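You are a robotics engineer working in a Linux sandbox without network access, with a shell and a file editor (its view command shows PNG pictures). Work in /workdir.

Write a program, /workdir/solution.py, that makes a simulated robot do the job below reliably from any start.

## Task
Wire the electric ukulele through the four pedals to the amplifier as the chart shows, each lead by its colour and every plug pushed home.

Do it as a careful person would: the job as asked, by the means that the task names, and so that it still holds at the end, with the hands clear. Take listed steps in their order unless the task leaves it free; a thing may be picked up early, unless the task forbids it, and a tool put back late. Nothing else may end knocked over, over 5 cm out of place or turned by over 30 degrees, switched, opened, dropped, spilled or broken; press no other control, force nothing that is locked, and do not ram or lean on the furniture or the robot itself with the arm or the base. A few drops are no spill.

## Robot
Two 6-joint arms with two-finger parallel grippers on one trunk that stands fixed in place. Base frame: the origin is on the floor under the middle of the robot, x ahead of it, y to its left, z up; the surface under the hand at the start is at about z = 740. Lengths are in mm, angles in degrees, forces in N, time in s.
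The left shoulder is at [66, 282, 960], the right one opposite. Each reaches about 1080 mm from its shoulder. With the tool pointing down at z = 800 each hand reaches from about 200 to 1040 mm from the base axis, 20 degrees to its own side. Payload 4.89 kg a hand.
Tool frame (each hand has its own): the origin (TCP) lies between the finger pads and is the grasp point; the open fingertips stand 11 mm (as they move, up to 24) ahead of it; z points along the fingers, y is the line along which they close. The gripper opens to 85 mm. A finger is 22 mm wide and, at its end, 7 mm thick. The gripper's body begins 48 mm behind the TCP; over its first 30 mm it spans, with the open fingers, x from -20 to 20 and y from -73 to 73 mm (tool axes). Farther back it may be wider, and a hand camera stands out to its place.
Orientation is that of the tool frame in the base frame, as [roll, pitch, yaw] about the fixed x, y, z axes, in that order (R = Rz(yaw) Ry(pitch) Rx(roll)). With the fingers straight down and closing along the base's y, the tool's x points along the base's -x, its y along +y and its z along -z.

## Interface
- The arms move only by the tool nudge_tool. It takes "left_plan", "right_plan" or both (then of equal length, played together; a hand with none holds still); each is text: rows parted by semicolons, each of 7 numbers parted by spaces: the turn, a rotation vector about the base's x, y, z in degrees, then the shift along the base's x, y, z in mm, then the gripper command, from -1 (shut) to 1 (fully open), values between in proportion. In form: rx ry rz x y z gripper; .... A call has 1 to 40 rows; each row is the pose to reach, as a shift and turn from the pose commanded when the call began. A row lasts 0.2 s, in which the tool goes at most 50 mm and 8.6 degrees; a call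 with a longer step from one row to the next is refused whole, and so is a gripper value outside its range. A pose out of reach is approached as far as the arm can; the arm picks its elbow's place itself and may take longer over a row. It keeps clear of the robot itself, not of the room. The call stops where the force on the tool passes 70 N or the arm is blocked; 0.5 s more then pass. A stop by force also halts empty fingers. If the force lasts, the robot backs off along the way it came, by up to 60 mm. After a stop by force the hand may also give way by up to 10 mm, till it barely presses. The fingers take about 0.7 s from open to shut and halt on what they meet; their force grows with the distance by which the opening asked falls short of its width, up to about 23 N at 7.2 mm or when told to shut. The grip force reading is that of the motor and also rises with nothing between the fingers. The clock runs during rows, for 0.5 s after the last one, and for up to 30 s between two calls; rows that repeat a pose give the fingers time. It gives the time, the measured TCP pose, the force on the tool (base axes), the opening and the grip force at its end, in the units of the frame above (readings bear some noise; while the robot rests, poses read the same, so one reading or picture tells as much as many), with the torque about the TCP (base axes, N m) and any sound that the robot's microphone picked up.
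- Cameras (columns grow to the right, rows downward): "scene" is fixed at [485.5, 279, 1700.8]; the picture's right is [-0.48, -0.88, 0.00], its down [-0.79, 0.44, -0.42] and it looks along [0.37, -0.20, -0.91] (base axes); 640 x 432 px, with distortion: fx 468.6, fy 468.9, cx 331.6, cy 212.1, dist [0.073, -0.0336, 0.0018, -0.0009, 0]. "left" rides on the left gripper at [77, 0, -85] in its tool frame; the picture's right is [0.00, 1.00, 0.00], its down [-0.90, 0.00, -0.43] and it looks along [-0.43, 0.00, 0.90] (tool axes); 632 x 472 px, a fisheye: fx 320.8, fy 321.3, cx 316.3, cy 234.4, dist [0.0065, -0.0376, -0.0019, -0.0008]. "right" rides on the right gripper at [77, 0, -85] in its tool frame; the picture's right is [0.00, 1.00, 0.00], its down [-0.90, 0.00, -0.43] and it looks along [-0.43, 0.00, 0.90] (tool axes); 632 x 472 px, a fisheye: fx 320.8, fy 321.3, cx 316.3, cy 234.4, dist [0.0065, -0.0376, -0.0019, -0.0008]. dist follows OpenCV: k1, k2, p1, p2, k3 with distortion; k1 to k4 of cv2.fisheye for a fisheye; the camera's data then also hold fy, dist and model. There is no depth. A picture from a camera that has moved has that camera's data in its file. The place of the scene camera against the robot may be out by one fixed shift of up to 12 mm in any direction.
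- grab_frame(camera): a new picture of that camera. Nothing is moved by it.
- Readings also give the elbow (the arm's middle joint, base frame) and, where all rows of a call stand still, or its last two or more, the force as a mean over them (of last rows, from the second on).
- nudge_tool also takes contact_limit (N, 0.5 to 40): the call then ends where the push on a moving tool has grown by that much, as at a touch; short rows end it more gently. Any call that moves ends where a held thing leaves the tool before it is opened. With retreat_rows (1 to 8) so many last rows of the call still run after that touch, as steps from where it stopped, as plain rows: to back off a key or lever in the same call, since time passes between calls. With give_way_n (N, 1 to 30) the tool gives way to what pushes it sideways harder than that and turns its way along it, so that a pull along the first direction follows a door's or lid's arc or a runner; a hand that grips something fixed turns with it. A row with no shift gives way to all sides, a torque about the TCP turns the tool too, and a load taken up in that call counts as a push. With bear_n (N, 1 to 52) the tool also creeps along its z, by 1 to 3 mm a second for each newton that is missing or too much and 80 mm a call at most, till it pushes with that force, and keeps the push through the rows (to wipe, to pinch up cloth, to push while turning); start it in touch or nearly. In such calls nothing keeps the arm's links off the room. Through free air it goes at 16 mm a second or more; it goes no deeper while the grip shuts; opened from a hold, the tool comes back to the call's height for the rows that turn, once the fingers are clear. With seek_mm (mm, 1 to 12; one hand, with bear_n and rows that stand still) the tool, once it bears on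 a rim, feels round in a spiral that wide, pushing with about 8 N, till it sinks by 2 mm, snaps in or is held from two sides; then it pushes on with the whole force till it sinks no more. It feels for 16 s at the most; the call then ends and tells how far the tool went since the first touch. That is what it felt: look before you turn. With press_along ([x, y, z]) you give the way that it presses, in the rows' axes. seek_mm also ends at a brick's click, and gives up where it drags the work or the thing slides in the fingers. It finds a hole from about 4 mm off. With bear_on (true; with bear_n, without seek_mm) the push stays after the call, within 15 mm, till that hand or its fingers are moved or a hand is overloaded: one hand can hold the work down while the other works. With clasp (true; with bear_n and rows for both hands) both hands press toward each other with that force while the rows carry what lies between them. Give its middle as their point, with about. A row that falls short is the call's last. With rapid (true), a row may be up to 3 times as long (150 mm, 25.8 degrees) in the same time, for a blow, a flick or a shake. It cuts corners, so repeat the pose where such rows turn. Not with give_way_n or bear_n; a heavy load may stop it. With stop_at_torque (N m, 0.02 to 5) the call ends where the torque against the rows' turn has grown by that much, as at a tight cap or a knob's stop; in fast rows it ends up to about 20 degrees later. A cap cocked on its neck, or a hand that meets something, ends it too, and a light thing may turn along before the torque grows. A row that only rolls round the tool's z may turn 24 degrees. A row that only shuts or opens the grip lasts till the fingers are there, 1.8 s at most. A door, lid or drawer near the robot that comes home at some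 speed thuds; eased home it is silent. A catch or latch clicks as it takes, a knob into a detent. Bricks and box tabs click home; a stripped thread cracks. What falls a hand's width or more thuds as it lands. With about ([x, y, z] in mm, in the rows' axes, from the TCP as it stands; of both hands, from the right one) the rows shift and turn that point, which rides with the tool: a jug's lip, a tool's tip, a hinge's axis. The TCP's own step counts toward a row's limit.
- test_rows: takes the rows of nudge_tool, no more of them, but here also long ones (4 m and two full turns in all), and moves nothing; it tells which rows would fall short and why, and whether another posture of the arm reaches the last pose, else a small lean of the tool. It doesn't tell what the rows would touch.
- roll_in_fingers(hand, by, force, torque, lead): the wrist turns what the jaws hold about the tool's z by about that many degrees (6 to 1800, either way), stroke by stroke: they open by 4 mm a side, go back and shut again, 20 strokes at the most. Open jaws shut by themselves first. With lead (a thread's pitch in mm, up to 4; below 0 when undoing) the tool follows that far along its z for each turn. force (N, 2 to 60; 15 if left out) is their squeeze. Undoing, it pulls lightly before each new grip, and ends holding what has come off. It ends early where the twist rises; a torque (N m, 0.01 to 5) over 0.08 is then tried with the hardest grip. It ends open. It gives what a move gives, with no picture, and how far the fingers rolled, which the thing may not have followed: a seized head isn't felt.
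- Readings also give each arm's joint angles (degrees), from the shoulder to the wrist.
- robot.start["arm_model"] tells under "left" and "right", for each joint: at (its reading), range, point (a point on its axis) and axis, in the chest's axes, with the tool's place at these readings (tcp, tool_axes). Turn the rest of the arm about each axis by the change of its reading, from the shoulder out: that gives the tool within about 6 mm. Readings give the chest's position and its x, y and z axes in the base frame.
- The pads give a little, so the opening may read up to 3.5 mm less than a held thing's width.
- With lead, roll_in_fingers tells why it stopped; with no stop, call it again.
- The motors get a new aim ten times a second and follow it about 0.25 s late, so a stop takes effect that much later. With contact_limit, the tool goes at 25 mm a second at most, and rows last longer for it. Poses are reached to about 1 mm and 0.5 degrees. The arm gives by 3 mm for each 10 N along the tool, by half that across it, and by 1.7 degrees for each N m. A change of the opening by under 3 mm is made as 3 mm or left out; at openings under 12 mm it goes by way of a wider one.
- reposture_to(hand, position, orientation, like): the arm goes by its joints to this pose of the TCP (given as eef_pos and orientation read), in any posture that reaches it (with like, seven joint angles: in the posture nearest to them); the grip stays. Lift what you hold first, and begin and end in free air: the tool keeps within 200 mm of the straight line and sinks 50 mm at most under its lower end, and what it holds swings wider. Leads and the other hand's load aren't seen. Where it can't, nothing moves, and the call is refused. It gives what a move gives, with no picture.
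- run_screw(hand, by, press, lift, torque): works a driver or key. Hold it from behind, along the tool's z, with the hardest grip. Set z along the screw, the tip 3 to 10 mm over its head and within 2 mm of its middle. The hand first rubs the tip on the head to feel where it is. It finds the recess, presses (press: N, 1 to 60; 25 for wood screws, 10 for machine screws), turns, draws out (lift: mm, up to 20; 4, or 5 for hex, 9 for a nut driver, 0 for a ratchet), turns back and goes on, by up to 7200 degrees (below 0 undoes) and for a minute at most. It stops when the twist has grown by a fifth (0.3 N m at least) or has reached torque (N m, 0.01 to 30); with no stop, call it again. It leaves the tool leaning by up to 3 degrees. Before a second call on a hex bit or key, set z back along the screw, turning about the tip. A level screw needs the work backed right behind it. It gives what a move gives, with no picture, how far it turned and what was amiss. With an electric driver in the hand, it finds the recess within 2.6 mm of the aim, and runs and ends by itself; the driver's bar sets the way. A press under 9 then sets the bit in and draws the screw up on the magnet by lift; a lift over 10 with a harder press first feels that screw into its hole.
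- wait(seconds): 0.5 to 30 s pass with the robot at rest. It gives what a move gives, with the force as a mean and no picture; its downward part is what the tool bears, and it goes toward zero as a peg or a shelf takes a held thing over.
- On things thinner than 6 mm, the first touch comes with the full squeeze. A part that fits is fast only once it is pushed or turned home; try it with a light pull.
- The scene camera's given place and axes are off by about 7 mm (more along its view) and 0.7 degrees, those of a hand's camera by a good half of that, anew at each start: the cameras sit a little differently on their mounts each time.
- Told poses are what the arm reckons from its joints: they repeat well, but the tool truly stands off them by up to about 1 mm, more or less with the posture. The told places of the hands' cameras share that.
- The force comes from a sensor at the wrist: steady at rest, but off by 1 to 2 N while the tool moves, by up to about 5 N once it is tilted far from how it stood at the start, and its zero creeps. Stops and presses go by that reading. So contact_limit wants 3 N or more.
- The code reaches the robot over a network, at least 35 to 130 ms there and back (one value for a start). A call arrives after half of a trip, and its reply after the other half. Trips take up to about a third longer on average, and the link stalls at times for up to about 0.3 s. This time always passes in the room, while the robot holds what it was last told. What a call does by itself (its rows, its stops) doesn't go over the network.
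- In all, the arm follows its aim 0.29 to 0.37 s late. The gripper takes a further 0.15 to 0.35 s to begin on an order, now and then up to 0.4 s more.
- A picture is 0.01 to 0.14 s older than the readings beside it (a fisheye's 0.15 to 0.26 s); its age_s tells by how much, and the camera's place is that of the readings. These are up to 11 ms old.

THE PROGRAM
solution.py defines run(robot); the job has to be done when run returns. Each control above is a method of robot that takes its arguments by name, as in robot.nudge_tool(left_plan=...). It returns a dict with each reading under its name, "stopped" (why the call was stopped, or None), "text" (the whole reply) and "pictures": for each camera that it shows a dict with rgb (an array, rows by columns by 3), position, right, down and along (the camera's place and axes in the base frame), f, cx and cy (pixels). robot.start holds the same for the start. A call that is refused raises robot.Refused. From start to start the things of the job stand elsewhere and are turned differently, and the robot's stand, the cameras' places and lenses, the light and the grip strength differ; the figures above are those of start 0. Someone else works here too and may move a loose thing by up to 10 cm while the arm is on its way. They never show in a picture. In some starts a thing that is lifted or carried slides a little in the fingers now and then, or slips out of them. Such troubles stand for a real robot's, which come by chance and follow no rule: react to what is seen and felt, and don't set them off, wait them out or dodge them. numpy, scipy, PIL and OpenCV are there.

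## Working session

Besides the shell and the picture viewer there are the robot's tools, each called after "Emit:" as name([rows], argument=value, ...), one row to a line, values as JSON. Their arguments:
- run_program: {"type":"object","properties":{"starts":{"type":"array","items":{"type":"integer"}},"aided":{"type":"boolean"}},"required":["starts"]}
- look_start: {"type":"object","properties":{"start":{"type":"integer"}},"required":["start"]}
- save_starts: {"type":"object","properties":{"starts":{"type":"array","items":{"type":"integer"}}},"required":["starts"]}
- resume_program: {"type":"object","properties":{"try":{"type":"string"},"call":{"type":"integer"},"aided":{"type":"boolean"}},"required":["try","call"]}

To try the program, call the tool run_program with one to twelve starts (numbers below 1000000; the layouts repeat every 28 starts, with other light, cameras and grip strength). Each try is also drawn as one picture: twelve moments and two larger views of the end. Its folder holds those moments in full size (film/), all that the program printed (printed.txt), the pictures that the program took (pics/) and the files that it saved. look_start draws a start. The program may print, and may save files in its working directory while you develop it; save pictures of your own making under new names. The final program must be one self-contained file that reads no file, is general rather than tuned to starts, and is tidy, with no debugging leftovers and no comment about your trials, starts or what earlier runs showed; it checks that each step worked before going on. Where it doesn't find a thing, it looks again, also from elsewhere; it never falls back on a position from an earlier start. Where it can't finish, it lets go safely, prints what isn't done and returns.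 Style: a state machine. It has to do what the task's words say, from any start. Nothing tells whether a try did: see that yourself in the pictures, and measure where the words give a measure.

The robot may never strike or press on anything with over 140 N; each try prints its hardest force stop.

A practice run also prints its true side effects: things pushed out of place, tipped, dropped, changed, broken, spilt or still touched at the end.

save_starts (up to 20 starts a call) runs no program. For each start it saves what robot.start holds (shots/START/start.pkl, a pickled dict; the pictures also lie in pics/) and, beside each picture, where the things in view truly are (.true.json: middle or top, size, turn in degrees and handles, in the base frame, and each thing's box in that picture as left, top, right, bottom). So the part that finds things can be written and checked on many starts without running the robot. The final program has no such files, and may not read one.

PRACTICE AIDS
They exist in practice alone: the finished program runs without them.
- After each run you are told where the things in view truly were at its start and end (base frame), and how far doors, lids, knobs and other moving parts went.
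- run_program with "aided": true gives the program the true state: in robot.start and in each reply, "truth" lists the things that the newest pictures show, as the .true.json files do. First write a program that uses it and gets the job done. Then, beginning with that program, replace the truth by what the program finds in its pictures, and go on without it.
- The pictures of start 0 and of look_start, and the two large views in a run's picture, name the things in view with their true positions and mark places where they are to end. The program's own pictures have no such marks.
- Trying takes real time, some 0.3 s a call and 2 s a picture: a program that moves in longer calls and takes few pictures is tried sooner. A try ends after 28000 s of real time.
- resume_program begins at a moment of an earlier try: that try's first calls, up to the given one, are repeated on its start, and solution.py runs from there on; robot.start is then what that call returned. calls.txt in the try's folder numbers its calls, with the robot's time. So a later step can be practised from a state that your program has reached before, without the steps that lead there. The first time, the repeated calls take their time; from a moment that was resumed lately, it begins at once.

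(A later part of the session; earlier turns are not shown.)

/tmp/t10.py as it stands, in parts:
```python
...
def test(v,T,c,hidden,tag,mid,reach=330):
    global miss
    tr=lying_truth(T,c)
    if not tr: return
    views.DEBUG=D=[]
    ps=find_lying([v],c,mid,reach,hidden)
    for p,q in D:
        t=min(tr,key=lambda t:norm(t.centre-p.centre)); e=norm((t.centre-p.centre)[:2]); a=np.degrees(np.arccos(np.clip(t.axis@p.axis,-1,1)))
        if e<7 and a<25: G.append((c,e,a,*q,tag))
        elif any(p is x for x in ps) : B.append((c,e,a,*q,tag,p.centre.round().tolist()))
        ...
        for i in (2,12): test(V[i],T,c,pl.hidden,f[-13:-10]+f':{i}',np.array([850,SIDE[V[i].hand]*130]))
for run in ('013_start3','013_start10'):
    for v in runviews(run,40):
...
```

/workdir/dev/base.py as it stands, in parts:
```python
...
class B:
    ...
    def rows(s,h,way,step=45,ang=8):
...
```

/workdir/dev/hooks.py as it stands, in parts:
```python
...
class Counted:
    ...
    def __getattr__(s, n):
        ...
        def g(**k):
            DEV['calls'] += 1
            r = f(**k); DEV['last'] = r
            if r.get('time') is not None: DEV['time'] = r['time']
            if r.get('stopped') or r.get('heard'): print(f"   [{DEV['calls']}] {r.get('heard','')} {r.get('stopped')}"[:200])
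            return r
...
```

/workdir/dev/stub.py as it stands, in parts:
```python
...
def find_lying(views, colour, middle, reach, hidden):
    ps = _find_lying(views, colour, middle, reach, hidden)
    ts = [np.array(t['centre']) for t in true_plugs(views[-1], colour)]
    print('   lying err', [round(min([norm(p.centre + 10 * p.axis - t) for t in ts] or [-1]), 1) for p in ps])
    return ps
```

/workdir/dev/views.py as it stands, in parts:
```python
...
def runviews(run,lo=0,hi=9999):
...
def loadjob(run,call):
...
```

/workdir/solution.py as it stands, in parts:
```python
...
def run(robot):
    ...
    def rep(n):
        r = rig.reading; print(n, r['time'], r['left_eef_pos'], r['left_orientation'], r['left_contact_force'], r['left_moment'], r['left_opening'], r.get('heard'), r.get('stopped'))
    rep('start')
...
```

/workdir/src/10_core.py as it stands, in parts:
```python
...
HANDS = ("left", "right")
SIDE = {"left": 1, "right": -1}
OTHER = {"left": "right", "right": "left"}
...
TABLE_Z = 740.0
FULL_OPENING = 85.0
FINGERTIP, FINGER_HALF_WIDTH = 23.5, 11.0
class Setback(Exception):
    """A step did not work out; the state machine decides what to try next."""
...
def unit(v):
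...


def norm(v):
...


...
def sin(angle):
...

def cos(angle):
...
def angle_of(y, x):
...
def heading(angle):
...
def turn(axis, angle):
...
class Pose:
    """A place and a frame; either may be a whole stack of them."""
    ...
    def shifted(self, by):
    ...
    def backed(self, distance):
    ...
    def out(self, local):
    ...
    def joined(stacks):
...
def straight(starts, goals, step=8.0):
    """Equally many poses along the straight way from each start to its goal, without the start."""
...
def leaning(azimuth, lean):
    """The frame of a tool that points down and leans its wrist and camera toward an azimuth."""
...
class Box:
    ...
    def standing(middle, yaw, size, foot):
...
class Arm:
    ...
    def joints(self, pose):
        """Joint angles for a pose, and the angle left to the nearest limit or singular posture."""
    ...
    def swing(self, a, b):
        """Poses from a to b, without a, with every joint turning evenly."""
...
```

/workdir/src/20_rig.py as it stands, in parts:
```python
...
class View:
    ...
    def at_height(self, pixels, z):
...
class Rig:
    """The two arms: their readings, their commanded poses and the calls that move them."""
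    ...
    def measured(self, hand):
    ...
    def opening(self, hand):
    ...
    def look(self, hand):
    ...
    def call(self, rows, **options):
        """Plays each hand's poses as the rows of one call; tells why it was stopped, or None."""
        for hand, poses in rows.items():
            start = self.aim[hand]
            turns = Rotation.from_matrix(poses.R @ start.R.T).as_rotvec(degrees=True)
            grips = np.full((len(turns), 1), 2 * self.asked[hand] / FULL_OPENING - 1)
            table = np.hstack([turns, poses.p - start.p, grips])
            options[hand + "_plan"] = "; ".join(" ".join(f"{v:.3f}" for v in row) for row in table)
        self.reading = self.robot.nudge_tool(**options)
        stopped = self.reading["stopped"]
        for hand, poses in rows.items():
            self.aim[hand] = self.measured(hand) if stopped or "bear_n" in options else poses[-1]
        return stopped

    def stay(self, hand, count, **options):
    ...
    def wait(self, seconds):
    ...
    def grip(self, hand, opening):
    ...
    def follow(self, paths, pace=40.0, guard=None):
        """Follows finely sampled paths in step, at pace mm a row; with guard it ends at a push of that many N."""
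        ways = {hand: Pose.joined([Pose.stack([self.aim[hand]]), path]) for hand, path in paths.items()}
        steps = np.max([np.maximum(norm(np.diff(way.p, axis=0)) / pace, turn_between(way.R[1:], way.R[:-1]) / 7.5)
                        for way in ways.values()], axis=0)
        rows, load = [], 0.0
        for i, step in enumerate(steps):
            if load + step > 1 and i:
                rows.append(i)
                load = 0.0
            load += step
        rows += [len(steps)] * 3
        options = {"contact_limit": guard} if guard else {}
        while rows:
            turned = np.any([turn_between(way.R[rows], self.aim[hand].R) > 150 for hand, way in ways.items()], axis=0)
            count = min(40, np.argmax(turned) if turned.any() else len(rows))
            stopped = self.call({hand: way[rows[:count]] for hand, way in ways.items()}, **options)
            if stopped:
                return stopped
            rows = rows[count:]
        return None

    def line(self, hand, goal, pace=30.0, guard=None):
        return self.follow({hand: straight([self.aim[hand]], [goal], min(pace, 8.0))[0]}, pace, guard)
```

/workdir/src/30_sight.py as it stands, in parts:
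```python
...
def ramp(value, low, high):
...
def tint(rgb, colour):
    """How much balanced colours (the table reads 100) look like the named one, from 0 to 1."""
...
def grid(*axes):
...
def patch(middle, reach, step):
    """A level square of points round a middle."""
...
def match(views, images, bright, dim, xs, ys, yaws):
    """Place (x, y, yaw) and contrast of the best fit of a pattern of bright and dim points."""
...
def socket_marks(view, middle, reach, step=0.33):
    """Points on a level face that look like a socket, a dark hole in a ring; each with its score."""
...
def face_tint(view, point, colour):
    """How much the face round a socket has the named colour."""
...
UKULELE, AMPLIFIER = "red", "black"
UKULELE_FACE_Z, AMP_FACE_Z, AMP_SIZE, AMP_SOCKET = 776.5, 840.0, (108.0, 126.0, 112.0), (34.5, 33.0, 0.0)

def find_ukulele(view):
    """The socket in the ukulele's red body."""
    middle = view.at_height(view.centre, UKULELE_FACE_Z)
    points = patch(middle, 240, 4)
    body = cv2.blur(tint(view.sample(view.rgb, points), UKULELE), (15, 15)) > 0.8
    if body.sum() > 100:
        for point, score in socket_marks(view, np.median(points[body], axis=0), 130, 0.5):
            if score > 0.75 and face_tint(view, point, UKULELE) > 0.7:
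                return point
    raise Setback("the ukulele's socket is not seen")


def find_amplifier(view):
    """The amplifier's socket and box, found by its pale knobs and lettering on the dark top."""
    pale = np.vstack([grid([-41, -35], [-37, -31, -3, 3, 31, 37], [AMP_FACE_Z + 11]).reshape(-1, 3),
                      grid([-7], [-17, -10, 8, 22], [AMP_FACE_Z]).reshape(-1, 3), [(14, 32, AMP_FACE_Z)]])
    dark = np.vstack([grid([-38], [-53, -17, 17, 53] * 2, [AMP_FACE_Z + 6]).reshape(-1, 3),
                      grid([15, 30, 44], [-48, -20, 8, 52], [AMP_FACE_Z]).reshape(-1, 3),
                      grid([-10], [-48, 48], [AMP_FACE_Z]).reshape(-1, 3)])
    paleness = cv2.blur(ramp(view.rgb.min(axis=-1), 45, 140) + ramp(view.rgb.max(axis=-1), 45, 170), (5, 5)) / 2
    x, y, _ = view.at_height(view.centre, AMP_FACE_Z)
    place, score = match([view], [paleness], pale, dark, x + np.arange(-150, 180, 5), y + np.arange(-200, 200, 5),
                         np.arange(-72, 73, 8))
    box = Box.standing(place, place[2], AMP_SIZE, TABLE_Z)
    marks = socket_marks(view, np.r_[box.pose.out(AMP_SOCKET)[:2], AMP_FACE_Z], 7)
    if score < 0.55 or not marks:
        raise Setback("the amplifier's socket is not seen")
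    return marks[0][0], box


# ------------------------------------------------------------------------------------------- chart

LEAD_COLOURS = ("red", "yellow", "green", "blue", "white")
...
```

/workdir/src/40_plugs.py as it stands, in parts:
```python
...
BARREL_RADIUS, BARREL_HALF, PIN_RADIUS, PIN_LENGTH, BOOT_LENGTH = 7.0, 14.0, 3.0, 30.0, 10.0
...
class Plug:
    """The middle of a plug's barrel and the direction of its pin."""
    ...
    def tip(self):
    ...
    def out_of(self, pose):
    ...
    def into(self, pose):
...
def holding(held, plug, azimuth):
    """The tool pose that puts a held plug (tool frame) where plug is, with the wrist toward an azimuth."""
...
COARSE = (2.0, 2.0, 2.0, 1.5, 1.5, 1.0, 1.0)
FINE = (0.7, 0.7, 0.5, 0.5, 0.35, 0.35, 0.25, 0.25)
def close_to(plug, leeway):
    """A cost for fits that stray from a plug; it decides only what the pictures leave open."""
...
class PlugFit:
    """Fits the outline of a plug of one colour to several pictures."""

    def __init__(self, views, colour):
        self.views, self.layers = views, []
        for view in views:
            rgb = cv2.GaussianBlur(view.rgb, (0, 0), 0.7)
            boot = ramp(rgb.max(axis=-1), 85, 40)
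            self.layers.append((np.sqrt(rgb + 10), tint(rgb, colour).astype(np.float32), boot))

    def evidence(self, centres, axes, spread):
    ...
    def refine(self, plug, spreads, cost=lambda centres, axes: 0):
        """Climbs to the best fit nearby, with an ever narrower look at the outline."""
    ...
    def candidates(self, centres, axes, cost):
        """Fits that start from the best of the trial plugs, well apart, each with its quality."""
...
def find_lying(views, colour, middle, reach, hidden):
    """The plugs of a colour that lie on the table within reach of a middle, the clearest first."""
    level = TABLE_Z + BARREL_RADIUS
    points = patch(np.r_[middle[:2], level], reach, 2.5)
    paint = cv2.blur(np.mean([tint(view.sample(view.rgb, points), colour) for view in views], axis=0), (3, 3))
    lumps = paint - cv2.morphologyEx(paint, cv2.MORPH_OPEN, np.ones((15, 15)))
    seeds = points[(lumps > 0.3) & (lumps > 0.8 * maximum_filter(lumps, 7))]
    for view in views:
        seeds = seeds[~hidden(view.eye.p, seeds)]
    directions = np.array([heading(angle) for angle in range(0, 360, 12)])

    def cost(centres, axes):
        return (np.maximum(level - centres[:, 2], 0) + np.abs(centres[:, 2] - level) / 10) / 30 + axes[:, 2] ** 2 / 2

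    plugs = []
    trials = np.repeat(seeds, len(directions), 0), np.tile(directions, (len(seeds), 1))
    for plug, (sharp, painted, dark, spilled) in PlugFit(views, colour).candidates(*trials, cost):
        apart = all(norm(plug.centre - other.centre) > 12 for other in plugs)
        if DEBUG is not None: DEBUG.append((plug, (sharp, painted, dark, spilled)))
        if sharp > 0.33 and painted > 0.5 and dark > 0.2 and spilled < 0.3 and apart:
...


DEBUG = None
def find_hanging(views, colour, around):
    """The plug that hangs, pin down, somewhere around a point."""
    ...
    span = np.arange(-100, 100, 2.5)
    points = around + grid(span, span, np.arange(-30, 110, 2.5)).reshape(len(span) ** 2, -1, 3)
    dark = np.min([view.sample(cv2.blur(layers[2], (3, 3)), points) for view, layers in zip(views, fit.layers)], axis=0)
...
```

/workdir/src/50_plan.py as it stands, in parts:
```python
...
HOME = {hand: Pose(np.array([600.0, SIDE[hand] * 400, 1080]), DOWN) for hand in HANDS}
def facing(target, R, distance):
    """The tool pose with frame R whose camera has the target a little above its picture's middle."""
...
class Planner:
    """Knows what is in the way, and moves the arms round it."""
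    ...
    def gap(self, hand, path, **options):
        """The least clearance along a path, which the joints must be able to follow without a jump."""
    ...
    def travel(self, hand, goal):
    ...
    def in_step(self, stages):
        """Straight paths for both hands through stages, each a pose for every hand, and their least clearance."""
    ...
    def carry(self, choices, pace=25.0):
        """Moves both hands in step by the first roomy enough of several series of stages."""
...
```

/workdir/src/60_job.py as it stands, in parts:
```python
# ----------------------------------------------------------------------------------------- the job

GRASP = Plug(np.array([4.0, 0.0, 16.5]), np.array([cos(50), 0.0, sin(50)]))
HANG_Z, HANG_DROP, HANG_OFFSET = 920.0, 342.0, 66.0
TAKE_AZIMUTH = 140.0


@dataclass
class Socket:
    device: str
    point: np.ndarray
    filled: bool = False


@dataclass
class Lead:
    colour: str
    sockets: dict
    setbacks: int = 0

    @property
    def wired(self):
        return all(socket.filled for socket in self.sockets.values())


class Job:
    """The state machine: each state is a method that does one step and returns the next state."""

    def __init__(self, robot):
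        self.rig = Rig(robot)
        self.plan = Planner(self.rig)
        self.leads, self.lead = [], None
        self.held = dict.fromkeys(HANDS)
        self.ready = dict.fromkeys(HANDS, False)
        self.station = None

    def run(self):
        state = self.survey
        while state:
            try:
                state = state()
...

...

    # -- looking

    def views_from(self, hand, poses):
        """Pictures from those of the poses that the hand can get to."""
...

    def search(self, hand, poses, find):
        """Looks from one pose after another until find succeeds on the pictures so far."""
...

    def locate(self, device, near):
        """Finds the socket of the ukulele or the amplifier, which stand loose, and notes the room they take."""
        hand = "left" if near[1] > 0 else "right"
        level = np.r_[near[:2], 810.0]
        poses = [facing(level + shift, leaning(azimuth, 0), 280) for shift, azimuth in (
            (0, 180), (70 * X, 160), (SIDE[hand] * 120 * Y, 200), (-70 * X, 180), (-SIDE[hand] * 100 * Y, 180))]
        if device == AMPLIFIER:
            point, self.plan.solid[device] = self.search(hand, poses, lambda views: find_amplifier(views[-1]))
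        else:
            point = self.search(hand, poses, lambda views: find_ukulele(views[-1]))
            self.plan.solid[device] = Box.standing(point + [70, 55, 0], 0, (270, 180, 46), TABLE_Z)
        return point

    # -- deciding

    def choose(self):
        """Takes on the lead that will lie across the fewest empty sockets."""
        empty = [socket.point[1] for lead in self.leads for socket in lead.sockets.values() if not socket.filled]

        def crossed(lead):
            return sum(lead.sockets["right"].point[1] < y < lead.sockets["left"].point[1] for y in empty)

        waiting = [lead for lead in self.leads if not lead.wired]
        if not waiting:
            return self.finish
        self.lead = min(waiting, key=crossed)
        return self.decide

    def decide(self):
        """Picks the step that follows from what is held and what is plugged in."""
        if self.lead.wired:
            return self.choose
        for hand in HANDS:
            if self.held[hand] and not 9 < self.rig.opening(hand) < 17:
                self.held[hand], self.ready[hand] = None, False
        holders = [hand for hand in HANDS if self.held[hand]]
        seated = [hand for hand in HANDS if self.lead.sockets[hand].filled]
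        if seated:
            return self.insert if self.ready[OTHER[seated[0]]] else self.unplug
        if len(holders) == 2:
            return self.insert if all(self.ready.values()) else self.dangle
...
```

View /tmp/a.png

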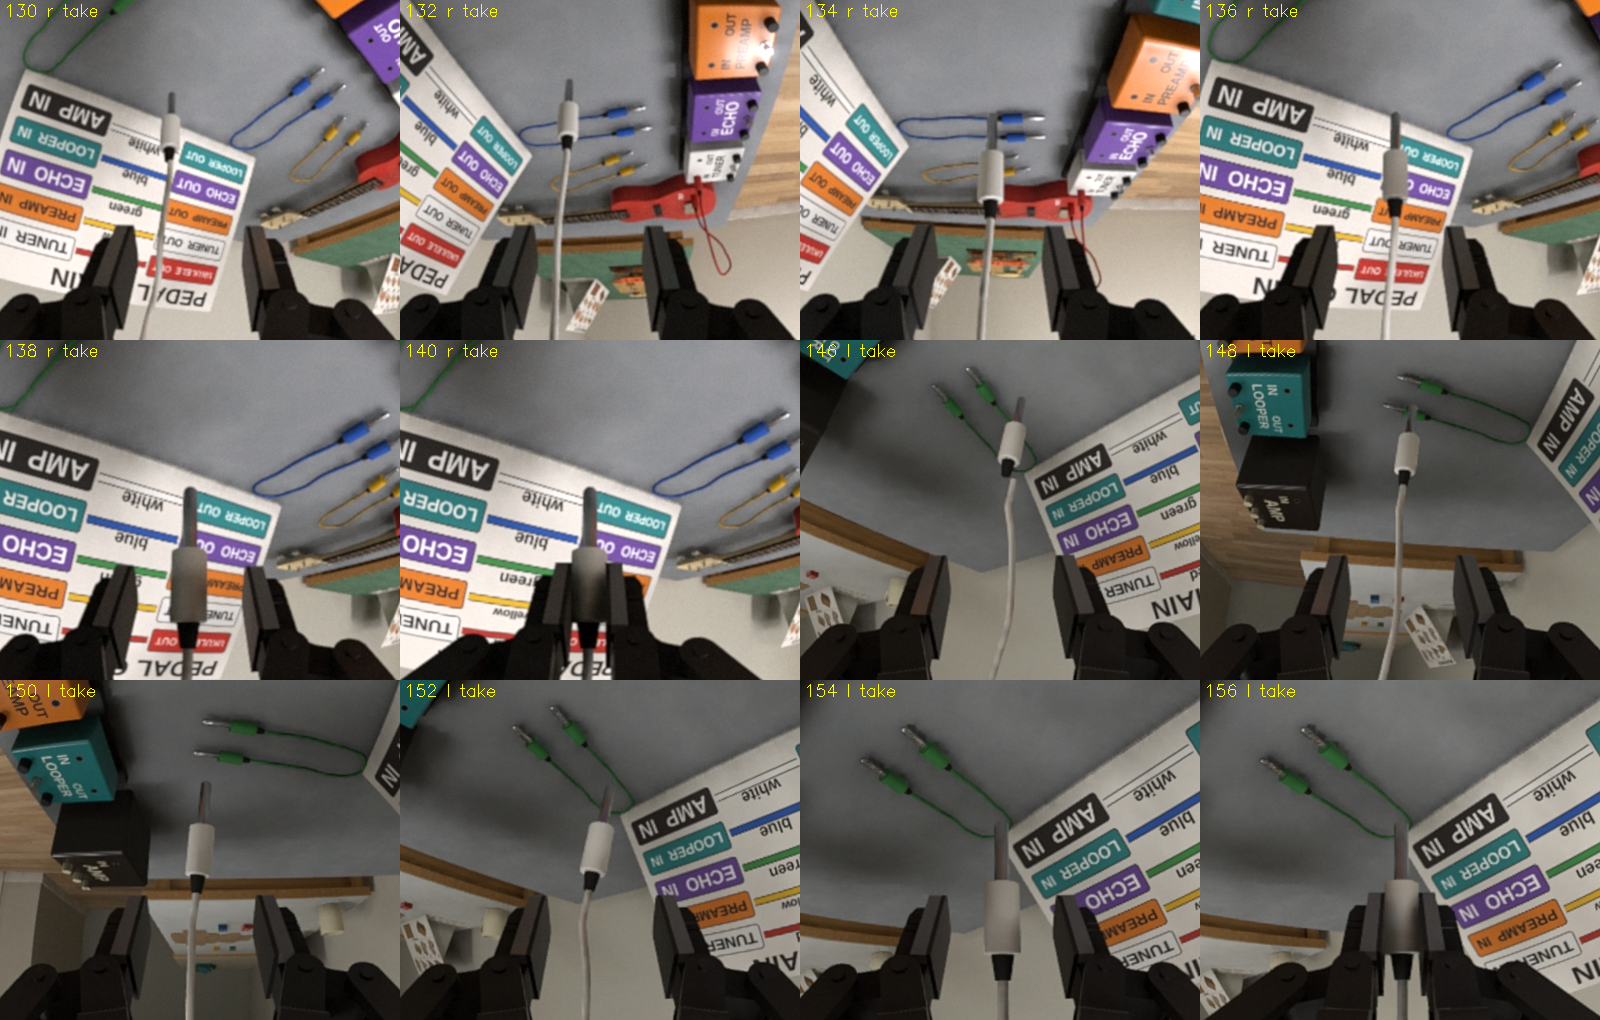

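```bash
cd /workdir; python3 - <<'EOF'
s=open('src/40_plugs.py').read()
s=s.replace('''    def __init__(self, views, colour):
        self.views, self.layers = views, []
        for view in views:
            rgb = cv2.GaussianBlur(view.rgb, (0, 0), 0.7)
            boot = ramp(rgb.max(axis=-1), 85, 40)
            self.layers.append((np.sqrt(rgb + 10), tint(rgb, colour).astype(np.float32), boot))
''','''    def __init__(self, views, colour, shaded=True):
        self.views, self.layers = views, []
        for view in views:
            rgb = cv2.GaussianBlur(view.rgb, (0, 0), 0.7)
            paint = tint(rgb * (2 if shaded else 1), colour).astype(np.float32)
            self.layers.append((np.sqrt(rgb + 10), paint, ramp(rgb.max(axis=-1), 85, 40)))
''')
s=s.replace("in PlugFit(views, colour).candidates(*trials, cost)","in PlugFit(views, colour, shaded=False).candidates(*trials, cost)")
s=s.replace("np.arange(-30, 110, 2.5)","np.arange(-40, 110, 2.5)")
s+='''

def find_held(view, colour, held):
    """The plug between the fingers, in the tool frame, which may have slid or turned since it sat as held."""
    fit = PlugFit([view], colour)
    shifts = grid(np.arange(-12, 13, 2), [0], np.arange(-12, 13, 2)).reshape(-1, 3)
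    turned = [turn(Y, angle) @ held.axis for angle in range(-30, 31, 5)]
    centres = view.tool.p + np.tile(held.centre + shifts, (len(turned), 1)) @ view.tool.R.T
    axes = np.repeat(turned, len(shifts), 0) @ view.tool.R.T
    cost = close_to(held.out_of(view.tool), 6.0)
    i = np.argmax(fit.score(centres, axes, 1.5) - cost(centres, axes))
    plug = fit.refine(Plug(centres[i], axes[i]), COARSE[3:] + FINE, cost)
    return plug.into(view.tool), fit.quality(plug)


def stirred(before, after):
    """Whether anything has moved between two pictures from the same place."""
    change = np.abs(cv2.blur(after.rgb - before.rgb, (5, 5))).max(axis=-1)
    if DEBUG is None: print('   stir', [int((change > t).sum()) for t in (8, 14, 20, 30)])
    return (change > 20).sum() > 25
'''
open('src/40_plugs.py','w').write(s)

s=open('src/30_sight.py').read()
s=s.replace('''def find_ukulele(view):
    """The socket in the ukulele's red body."""
    middle = view.at_height(view.centre, UKULELE_FACE_Z)
    points = patch(middle, 240, 4)
''','''def find_ukulele(view, near):
    """The socket in the ukulele's red body, and the room that the body takes."""
    points = patch(np.r_[near[:2], UKULELE_FACE_Z], 240, 4)
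''').replace('''face_tint(view, point, UKULELE) > 0.7:
                return point''','''face_tint(view, point, UKULELE) > 0.7:
                return point, Box.standing(point + [70, 55, 0], 0, (270, 180, 46), TABLE_Z)''')
s=s.replace("def find_amplifier(view):","def find_amplifier(view, near):").replace('''    x, y, _ = view.at_height(view.centre, AMP_FACE_Z)
    place, score = match([view], [paleness], pale, dark, x + np.arange(-150, 180, 5), y + np.arange(-200, 200, 5),
                         np.arange(-72, 73, 8))''','''    place, score = match([view], [paleness], pale, dark, near[0] + np.arange(-190, 150, 5),
                         near[1] + np.arange(-220, 180, 5), np.arange(-72, 73, 8))''')
s=s.replace('''    return marks[0][0], box
''','''    return marks[0][0], box


LOOSE = {UKULELE: find_ukulele, AMPLIFIER: find_amplifier}
''')
open('src/30_sight.py','w').write(s)

s=open('src/20_rig.py').read()
s=s.replace('''            self.aim[hand] = self.measured(hand) if stopped or "bear_n" in options else poses[-1]
''','''            self.aim[hand] = self.measured(hand) if stopped else poses[-1]
''')
s=s.replace('''            rows = rows[count:]
        return None
''','''            rows = rows[count:]
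        for hand in paths:
            if norm(self.measured(hand).p - self.aim[hand].p) > 3:
                print('   RESYNC', hand, (self.measured(hand).p - self.aim[hand].p).round(1))
        return None
''')
open('src/20_rig.py','w').write(s)

s=open('src/60_job.py').read()
a=s.index('    # -- looking'); b=s.index('    def locate(self')
looking=s[a:b]
s='''# ----------------------------------------------------------------------------------------- the job

GRASP = Plug(np.array([4.0, 0.0, 16.5]), np.array([cos(50), 0.0, sin(50)]))
HANG_Z, HANG_DROP, HANG_OFFSET = 970.0, 335.0, 55.0
TAKE_AZIMUTH = 140.0
NARROW, WIDE = 28.0, 44.0
SETBACKS_ALLOWED = 8


@dataclass
class Socket:
    device: str
    point: np.ndarray
    filled: bool = False


@dataclass
class Lead:
    """A lead and its two sockets, by the hand that serves each."""
    colour: str
    sockets: dict
    setbacks: int = 0

    @property
    def wired(self):
        return all(socket.filled for socket in self.sockets.values())


class Job:
    """The state machine: each state is a method that does one step and returns the next state."""

    def __init__(self, robot):
        self.rig = Rig(robot)
        self.plan = Planner(self.rig)
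        self.leads, self.lead = [], None
        self.held = dict.fromkeys(HANDS)
        self.ready = dict.fromkeys(HANDS, False)
        self.station = None
        self.missed = []

    def run(self):
        state = self.survey
        while state:
            try:
                state = state()
            except Setback as setback:
                state = self.recover(setback)

    def recover(self, setback):
        print("setback:", setback)
        if self.lead is None:
            return None
        self.lead.setbacks += 1
        return self.decide if self.lead.setbacks < 3 else None

'''+looking+'''    def locate(self, device, near):
        """Finds the socket of the ukulele or the amplifier, which stand loose, and notes the room they take."""
        hand = "left" if near[1] > 0 else "right"
        level = np.r_[near[:2], 810.0]
        poses = [facing(level + shift, leaning(azimuth, 0), 280) for shift, azimuth in (
            (0, 180), (70 * X, 160), (SIDE[hand] * 120 * Y, 200), (-70 * X, 180), (-SIDE[hand] * 100 * Y, 180))]
        point, self.plan.solid[device] = self.search(hand, poses, lambda views: LOOSE[device](views[-1], near))
        return point

    # -- deciding

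    def choose(self):
        """Takes on the next lead of the chart."""
        waiting = [lead for lead in self.leads if not lead.wired and lead.setbacks <= SETBACKS_ALLOWED]
        if not waiting:
            return self.finish
        self.lead, self.missed = waiting[0], []
        return self.decide

    def decide(self):
        """Picks the step that follows from what is held and what is plugged in."""
        if self.lead.wired:
            return self.choose
        for hand in HANDS:
            if self.held[hand] and not self.has_barrel(hand):
                self.ready[hand] = False
                if self.rig.opening(hand) < 2 or self.held[OTHER[hand]]:
                    self.let_go(hand, WIDE)
        holders = [hand for hand in HANDS if self.held[hand]]
        seated = [hand for hand in HANDS if self.lead.sockets[hand].filled]
        if seated:
            return self.insert if self.ready[OTHER[seated[0]]] else self.unplug
        if len(holders) == 2:
            return self.insert if all(self.ready.values()) else self.dangle
        return self.take if holders else self.pick_up

    # -- holding

    def has_barrel(self, hand):
        return abs(self.rig.opening(hand) - 2 * BARREL_RADIUS) < 2.5

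    def close_on(self, hand, plug):
        """Shuts the fingers on a plug's barrel, which they bring into their middle."""
        held = plug.into(self.rig.measured(hand))
        self.rig.grip(hand, 0)
        if not self.has_barrel(hand):
            self.let_go(hand, NARROW)
            raise Setback(f"the {hand} hand has missed the plug")
        self.held[hand] = Plug(held.centre * [1, 0, 1], unit(held.axis * [1, 0, 1]))

    def let_go(self, hand, opening):
        self.held[hand], self.ready[hand] = None, False
        self.rig.grip(hand, opening)
        self.rig.line(hand, self.rig.aim[hand].backed(60), pace=12)

    def check_hold(self, hand):
        """Looks whether the plug still sits in the fingers as it did; gives the picture."""
        view = self.rig.look(hand)
        seen, quality = find_held(view, self.lead.colour, self.held[hand])
        print('   hold', hand, round(self.rig.opening(hand), 1), (seen.centre - self.held[hand].centre).round(1), (seen.tip - self.held[hand].tip).round(1), quality.round(2))
        return view

    def upright(self, hand, centre, azimuth=None):
        """The pose in which a hand holds its plug pin down at a point."""
        held = self.held[hand] if self.ready[hand] else GRASP
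        return holding(held, Plug(centre, -Z), SIDE[hand] * TAKE_AZIMUTH if azimuth is None else azimuth)

    def aloft(self, hand):
        """The pose from which the other plug of the held lead hangs at the station."""
        R = turn(Z, -SIDE[hand] * 35) @ turn(X, SIDE[hand] * 150) @ leaning(180, 90)
        held = self.held[hand]
        return Pose(self.station + HANG_DROP * Z - R @ (held.centre - HANG_OFFSET * held.axis), R)

    def midway(self, hand, spread):
        """A pose halfway between upright and aloft, where the hands pass each other."""
        way = straight([self.upright(hand, self.station)], [self.aloft(hand)])[0]
        return Pose(self.station + [-30, SIDE[hand] * spread, 190], way.R[len(way.R) // 2])

    # -- getting both plugs into the hands

    def pinches(self, plug, hands):
        """Ways to pinch a lying plug's barrel from above as (merit, hand, pose), the best first."""
        options = []
        for hand, lean in itertools.product(hands, (0, -12, 12, 24, 36)):
            R = leaning(angle_of(plug.axis[1], plug.axis[0]), lean)
            foot = np.r_[plug.centre[:2], max(plug.centre[2] - BARREL_RADIUS, TABLE_Z) + 2]
            pose = Pose(foot - FINGERTIP * R[:, 2] + FINGER_HALF_WIDTH * sin(abs(lean)) * Z, R)
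            way = straight([pose], [pose.shifted(110 * Z)])[0]
            firm, soft = (self.plan.gap(hand, way, opening=NARROW, pads=False, cables=cables, beside=HOME[OTHER[hand]])
                          for cables in (False, True))
            if firm > 4:
                merit = min(firm, 15) + min(soft, 10) / 2 - abs(lean) / 4 + SIDE[hand] * plug.centre[1] / 50
                options.append((merit - 30 * sum(norm(plug.centre - place) < 15 for place in self.missed), hand, pose))
        return sorted(options, key=lambda option: -option[0])

    def pick_up(self):
        """Picks the lead up by the barrel of either plug."""
        rig, plan, colour = self.rig, self.plan, self.lead.colour
        options = []
        for hand in sorted(HANDS, key=lambda hand: -rig.aim[hand].p[0]):
            plan.travel(OTHER[hand], HOME[OTHER[hand]])
            rig.asked[hand] = FULL_OPENING
            middle = np.array([self.station[0] + 20, SIDE[hand] * 130, TABLE_Z])
            for view in self.views_from(hand, [facing(middle, leaning(180, 15), 330)]):
                for plug in find_lying([view], colour, middle, 330, plan.hidden):
                    options += [option + (plug,) for option in self.pinches(plug, HANDS)[:1]]
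            if len(options) > 1:
                break
        if not options:
            raise Setback(f"no {colour} plug is seen where a hand can take it")
        _, hand, pose, plug = max(options, key=lambda option: option[0])
        self.missed.append(plug.centre)
        plan.travel(OTHER[hand], HOME[OTHER[hand]])
        rig.asked[hand] = NARROW
        for move, height in ((plan.travel, 110), (rig.line, 30)):
            move(hand, pose.shifted(height * Z))
            plugs = find_lying([rig.look(hand)], colour, plug.centre, 22, plan.hidden)
            options = self.pinches(plugs[0], [hand]) if plugs else []
            if not options:
                raise Setback(f"the {colour} plug is no longer where it lay")
            plug, pose = plugs[0], options[0][2]
        rig.line(hand, pose.shifted(18 * Z))
        rig.line(hand, pose, pace=5, guard=8)
        self.close_on(hand, plug)
        rig.line(hand, pose.shifted(110 * Z), pace=12)
        return self.decide

    def raise_lead(self, hand):
        """Lifts the held plug, first straight up, until the other one hangs at the station."""
        rig, plan = self.rig, self.plan
        start, goal = rig.aim[hand], self.aloft(hand)
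        if norm(start.p - goal.p) < 10:
            return
        plan.travel(OTHER[hand], HOME[OTHER[hand]])
        high = goal.shifted((np.clip(start.p[1], -300, 300) - goal.p[1]) * Y)
        low = high.shifted(min(max(start.p[2], 1060) - high.p[2], 0) * Z)
        path = Pose.joined([rig.arms[hand].swing(start, low)] + straight([low], [high]) + straight([high], [goal]))
        print('   raise gap', round(plan.gap(hand, path)))
        stopped = rig.follow({hand: path}, pace=15)
        if stopped:
            raise Setback(stopped)

    def take(self):
        """Lets the free plug hang from one hand and takes it with the other, ready to be pushed in."""
        rig, plan, colour = self.rig, self.plan, self.lead.colour
        holder = "left" if self.held["left"] else "right"
        hand = OTHER[holder]
        side = SIDE[hand]
        self.raise_lead(holder)
        rig.asked[hand] = WIDE
        poses = [facing(self.station, leaning(side * azimuth, lean), 230)
                 for azimuth, lean in ((135, 35), (90, 35), (115, 50), (150, 25))]
        plan.travel(hand, poses[0])
        view = rig.look(hand)
        for _ in range(12):
            rig.wait(2.8)
            before, view = view, rig.look(hand)
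            if not stirred(before, view):
                break
        rough = self.search(hand, poses[1:], lambda views: find_hanging([view] + views, colour, self.station))
        poses = [holding(GRASP, rough, side * azimuth).backed(60) for azimuth in (90, TAKE_AZIMUTH)]
        views = list(self.views_from(hand, poses))
        plug = PlugFit(views, colour).refine(rough, COARSE + FINE)
        print('   moved', len(views), (plug.tip - rough.tip).round(1), plug.centre.round(1), plug.axis.round(3))
        if len(views) < 2 or norm(plug.centre - rough.centre) > 6:
            raise Setback(f"the {colour} plug does not hang still")
        rig.line(hand, holding(GRASP, plug, side * TAKE_AZIMUTH), pace=12)
        self.close_on(hand, PlugFit(views + [rig.look(hand)], colour).refine(plug, FINE))
        print('   held', self.held[hand].centre.round(1), self.held[hand].axis.round(3))
        self.ready[hand] = True
        self.check_hold(hand)
        return self.decide

    def dangle(self):
        """Lets go of a plug that is not held well, so that it hangs from the other hand."""
        hand = "right" if self.ready["left"] else "left"
        holder = OTHER[hand]
        last = {hand: self.upright(hand, self.station + 25 * heading(SIDE[hand] * TAKE_AZIMUTH) + 30 * Z),
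                holder: self.aloft(holder)}
        self.plan.carry([{h: self.midway(h, spread) for h in HANDS}, last] for spread in (95, 120))
        self.let_go(hand, WIDE)
        return self.decide

    # -- plugging in

    def approach_azimuth(self, hand, socket):
        """The side on which the wrist has most room while the hand pushes a plug into a socket."""
        scores = {}
        for azimuth in SIDE[hand] * np.arange(110, 211, 10):
            seated = self.upright(hand, socket.point + BARREL_HALF * Z, azimuth)
            way = straight([seated], [seated.shifted(130 * Z)])[0]
            firm, soft = (self.plan.gap(hand, way, opening=NARROW, pads=False, cables=cables,
                                        beside=HOME[OTHER[hand]].shifted(-200 * X)) for cables in (False, True))
            scores[azimuth] = 3 * min(firm, 10) + min(soft, 8) - abs(abs(azimuth) - 155) / 10
        return max(scores, key=scores.get)

    def insert(self):
        """Pushes one plug home; a pedal's socket comes before that of a thing that stands loose."""
        rig, plan, sockets = self.rig, self.plan, self.lead.sockets
        hand = min((hand for hand in HANDS if not sockets[hand].filled), key=lambda hand: sockets[hand].device in LOOSE)
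        other, socket = OTHER[hand], sockets[hand]
        azimuth = self.approach_azimuth(hand, socket)

        def over(height):
            return self.upright(hand, socket.point + (BARREL_HALF + PIN_LENGTH + height) * Z, azimuth)

        if self.held[other]:
            aside = socket.point + SIDE[other] * 170 * Y + 40 * X
            aside[2] = max(socket.point[2], sockets[other].point[2])
            pair = {h: self.upright(h, self.station + [0, SIDE[h] * 85, 50]) for h in HANDS}
            stages = [pair]
            top = max(HANDS, key=lambda h: rig.aim[h].p[2])
            if rig.aim[top].p[2] > HANG_Z + 250:
                stages.insert(0, {top: self.midway(top, 100), OTHER[top]: pair[OTHER[top]]})
            plan.carry(stages + [{hand: over(130), other: self.upright(other, aside + 175 * Z, SIDE[other] * a)}] for a in (140, 120, 160))
            self.check_hold(hand)
            a = angle_of(rig.aim[other].R[1, 0], rig.aim[other].R[0, 0])
            plan.carry([[{hand: over(20), other: self.upright(other, aside + 135 * Z, a)}]])
        else:
            if socket.device in LOOSE:
                plan.carry([[{hand: over(110).shifted(70 * heading(azimuth)), other: rig.aim[other]}]])
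                point, plan.solid[socket.device] = LOOSE[socket.device](self.check_hold(hand), socket.point)
                print('   relocated', (point - socket.point).round(1))
                socket.point = point
                azimuth = self.approach_azimuth(hand, socket)
            plan.carry([[{hand: over(70), other: rig.aim[other]}]])
            self.check_hold(hand)
            rig.line(hand, over(20))
        view = self.check_hold(hand)
        marks = socket_marks(view, socket.point, 6)
        print('   marks', [((mark - socket.point).round(1), round(score, 2)) for mark, score in marks])
        if marks and marks[0][1] > 0.7:
            socket.point = marks[0][0]
        rig.line(hand, over(4), pace=8)
        miss = socket.point + 4 * Z - self.held[hand].out_of(rig.measured(hand)).tip
        rig.line(hand, rig.aim[hand].shifted(miss))
        for force, seek in ((24, 4), (30, 1), (36, 1)):
            rig.stay(hand, 4, bear_n=force, seek_mm=seek, press_along=[0, 0, -1])
            depth = socket.point[2] - self.held[hand].out_of(rig.measured(hand)).tip[2]
            print('   pushed', self.lead.colour, hand, azimuth, 'miss', miss.round(1), 'depth', depth.round(1), rig.reading.get("heard"), (rig.measured(hand).p - over(-30).p).round(1), [v for k, v in rig.reading.items() if 'first touch' in k])
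            if rig.reading.get("heard") or depth < 8:
                break
        if depth < PIN_LENGTH - 2.5:
            rig.look(hand)
            rig.line(hand, over(20), pace=5)
            raise Setback("not home")
        socket.filled = True
        self.let_go(hand, NARROW)
        rig.line(hand, rig.aim[hand].shifted([-30, 0, 70]))
        key = (self.lead.colour, hand)
        plan.solid[key] = Box.standing(socket.point, 0, (14, 14, 42), socket.point[2])
        plan.travel(hand, HOME[hand])
        plan.cables[key] = Box.standing(socket.point - SIDE[hand] * 20 * Y, 0, (30, 60, 75), socket.point[2])
        if self.lead.wired:
            middle = (socket.point + sockets[other].point) / 2
            list(self.views_from(hand, [facing(middle, leaning(180, 10), 300)]))
        return self.decide

    def unplug(self):
        raise Setback("unplug")

    def finish(self):
        for hand in HANDS:
            self.plan.travel(hand, HOME[hand])
        return None


def run(robot):
    Job(robot).run()
'''
open('src/60_job.py','w').write(s)
EOF
sed -i "s/if r.get('stopped') or r.get('heard'): print/if (r.get('stopped') or r.get('heard')) and 'seek_mm' not in k: print/" dev/hooks.py
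sed -i "s/round(min(\[norm(p.centre + 10 \* p.axis - t) for t in ts\] or \[-1\]), 1)/round(float(min([norm(p.centre + 10 * p.axis - t) for t in ts] or [-1])), 1)/; s/< 1100\]/< 1200]/" dev/stub.py
dev/mk.sh dev/stub.py dev/hooks.py
cat > /tmp/t8.py <<'EOF'
from views import *
job=loadjob('013_start3',52); job.station[2]=HANG_Z
rig,plan=job.rig,job.plan
print('raise from',rig.aim['left'].p)
for hand in HANDS:
  for held in (Plug(np.array([0,0,18.]),X),GRASP):
    job.held[hand]=held
    P=job.aloft(hand); print(hand,P.p.round(),[np.round(a) for a in rig.arms[hand].joints(P)])
job.held={'left':Plug(np.array([0,0,18.]),X),'right':GRASP}; job.ready={'left':False,'right':True}
rig.reading['left_opening']=13;rig.reading['right_opening']=13
rig.aim={'left':job.aloft('left'),'right':job.upright('right',job.station)}
hand='left';holder='right'
low = job.upright(hand, job.station + 25 * heading(SIDE[hand] * TAKE_AZIMUTH) + 30 * Z)
last = {hand: low, holder: job.aloft(holder)}
def rep(stages):
    paths,g=plan.in_step(stages)
    tails={h:paths[h].out(job.held[h].centre-24*job.held[h].axis) for h in HANDS}
    print(round(g),norm(tails['left']-tails['right']).round()[::5]); print(rig.arms['left'].joints(paths['left'])[0][::10].round())
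for spread in (95,120): rep([{h: job.midway(h, spread) for h in HANDS}, last])
job.held['left']=GRASP; job.ready['left']=True
rig.aim={'right':job.aloft('right'),'left':job.upright('left',job.station)}
pair = {h: job.upright(h, job.station + [0, SIDE[h] * 85, 50]) for h in HANDS}
rep([{'right':job.midway('right',100),'left':pair['left']},pair])
EOF
dev/py /tmp/t8.py; sed -i 's/find_lying(\[v\]/find_lying([v]/' /tmp/t10.py
cat > /tmp/t12.py <<'EOF'
from views import *
np.set_printoptions(suppress=True)
for run in ('013_start3','013_start10'):
  for v in runviews(run,40):
    if v.opening<20 and v.held[v.hand] and v.state in('take','insert'):
        h=Plug(*v.held[v.hand]); s,q=find_held(v,v.colour,h); print(v.call,v.colour,(s.centre-h.centre).round(1),(s.tip-h.tip).round(1),q.round(2))
EOF
dev/py /tmp/t12.py
```

```text
raise from [874.56572319  38.38175568 876.18030129]
left [ 831.   33. 1353.] [array([  11.,   32.,   68.,  190.,   66., -150.]), np.float64(23.0)]
left [ 860.   -2. 1332.] [array([  14.,   38.,   60.,  189.,   69., -150.]), np.float64(23.0)]
right [ 831.  -33. 1353.] [array([  11.,   32.,   68.,  190.,   66., -150.]), np.float64(23.0)]
right [ 860.    2. 1332.] [array([  14.,   38.,   60.,  189.,   69., -150.]), np.float64(23.0)]
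63 [327. 272. 221. 177. 146. 136. 153. 136. 141. 166. 203. 247. 296.]
[[  11.   31.   69.  191.   67. -148.]
 [  13.   29.   79.  192.   78. -128.]
 [  14.   27.   86.  188.   85. -108.]
 [  13.   25.   91.  182.   88.  -87.]
 [  15.   28.   87.  170.   88.  -64.]
 [  15.   31.   83.  159.   84.  -42.]
 [  15.   35.   80.  153.   75.  -22.]]
85 [327. 274. 227. 190. 172. 176. 202. 175. 167. 179. 208. 249. 296.]
[[  11.   31.   70.  191.   67. -148.]
 [  12.   28.   80.  192.   77. -128.]
 [  12.   26.   88.  189.   83. -108.]
 [  11.   24.   93.  182.   85.  -88.]
 [  14.   27.   89.  170.   87.  -65.]
 [  15.   30.   84.  159.   83.  -43.]
 [  14.   35.   80.  153.   75.  -22.]]
108 [322. 287. 257. 233. 217. 211. 211. 199. 189. 181. 175. 171. 170.]
[[ 15.  40.  76. 154.  74. -20.]
 [ 13.  37.  78. 152.  73. -21.]
 [ 10.  35.  79. 151.  72. -23.]
 [  8.  33.  80. 149.  70. -25.]
 [  8.  33.  80. 149.  70. -25.]
 [  8.  33.  80. 149.  70. -25.]
 [  8.  33.  80. 149.  70. -25.]]
67 red [-1.  -0.5  1.3] [0.2 0.2 0.2] [0.63 0.85 1.   0.  ]
88 red [ 0.4  0.1 -0.5] [ 3.5 -0.3 -3.4] [0.53 1.   1.   0.  ]
90 red [ 0.4  0.1 -0. ] [ 0.9  0.  -0.5] [0.57 1.   1.   0.01]
92 red [ 0.5 -0.  -0.2] [ 1.3  0.1 -0.9] [0.53 1.   1.   0.43]
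95 red [ 0.6  0.4 -0.2] [ 1.8  0.6 -1.3] [0.53 1.   1.   0.78]
97 red [ 1.   0.2 -0.7] [ 5.2  0.4 -4.9] [0.38 1.   1.   0.99]
103 red [-0.  -1.   0.3] [ 0.9 -0.9 -0.6] [0.56 1.   1.   0.  ]
105 red [-0.4 -0.5  0.5] [ 0.5 -0.8 -0.3] [0.59 1.   1.   0.  ]
108 red [ 0.4 -0.7  0.5] [ 2.9 -0.6 -1.9] [0.59 1.   1.   0.  ]
110 red [-0.3 -0.1  0.6] [ 0.8 -0.1 -0.4] [0.57 1.   1.   0.04]
140 white [-1.   0.1  1.3] [-0.3  0.   0.7] [0.58 0.09 1.   0.34]
156 white [-0.2 -0.6  1. ] [ 2.  -0.5 -1. ] [0.53 0.4  1.   0.42]
158 white [-0.9 -0.1  2.3] [ 0.2 -0.1  1.3] [0.47 0.14 1.   0.39]
160 white [-0.   0.4  1. ] [ 1.7  0.4 -0.5] [0.48 0.12 1.   0.48]
163 white [0.  0.3 0.8] [ 2.4  0.3 -1.3] [0.5  0.13 1.   0.42]
165 white [ 5.7 -0.5 -4.2] [ 6.5 -1.5 -4.8] [0.45 0.15 1.   0.18]
171 white [-0.5 -0.3  1.2] [ 0.4 -0.4  0.5] [0.56 0.08 1.   0.36]
173 white [-0.4 -0.   0.4] [ 0.5  0.  -0.3] [0.57 0.11 1.   0.5 ]
176 white [-0.6  0.1  0.7] [ 0.4  0.4 -0.2] [0.56 0.09 1.   0.42]
178 white [-1.1  0.7  1.1] [-0.8  3.   0.8] [0.47 0.   1.   0.2 ]
216 yellow [ 2.1  0.3 -3.1] [ 0.7 -0.1 -2. ] [0.57 0.51 1.   0.  ]
232 yellow [ 0.  -0.3 -0.4] [ 0.8 -0.6 -1. ] [0.58 0.94 1.   0.  ]
234 yellow [0.1 0.7 0.3] [ 1.3  0.6 -0.7] [0.56 0.85 1.   0.  ]
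236 yellow [ 1.   0.6 -0.6] [ 0.9  0.6 -0.5] [0.54 0.87 1.   0.  ]
239 yellow [ 0.8  0.4 -0.8] [ 2.4  0.2 -2.2] [0.55 0.98 1.   0.  ]
241 yellow [ 0.6  0.8 -0.5] [ 1.7  1.4 -1.4] [0.54 1.   1.   0.  ]
67 red [ 0.2  0.1 -0.4] [ 3.  -0.1 -2.9] [0.58 1.   1.   0.  ]
83 red [-1.1 -0.3  1.1] [-0.4 -0.5  0.6] [0.64 0.8  1.   0.  ]
85 red [-0.3 -0.4  0.2] [ 2.3 -0.3 -2.1] [0.57 1.   1.   0.01]
87 red [-0.1 -0.1 -0.2] [ 1.5  0.2 -1.6] [0.55 1.   1.   0.4 ]
90 red [-0.2 -0.   0. ] [ 2.1  0.3 -2. ] [0.53 1.   1.   0.62]
92 red [ 0.9  0.2 -1.3] [ 2.9  0.7 -3.1] [0.38 1.   1.   1.  ]
98 red [-0.7 -0.1  0.9] [ 0.9 -0.7 -0.6] [0.6  1.   1.   0.06]
100 red [-0.7  0.   0.6] [ 1.  -0.  -0.9] [0.57 1.   1.   0.07]
103 red [-1.1 -0.   1.4] [ 2.1 -0.4 -1.6] [0.6  0.92 1.   0.01]
105 red [-0.9 -0.1  0.7] [-5.7  0.5  4.2] [0.58 0.9  1.   0.  ]
```

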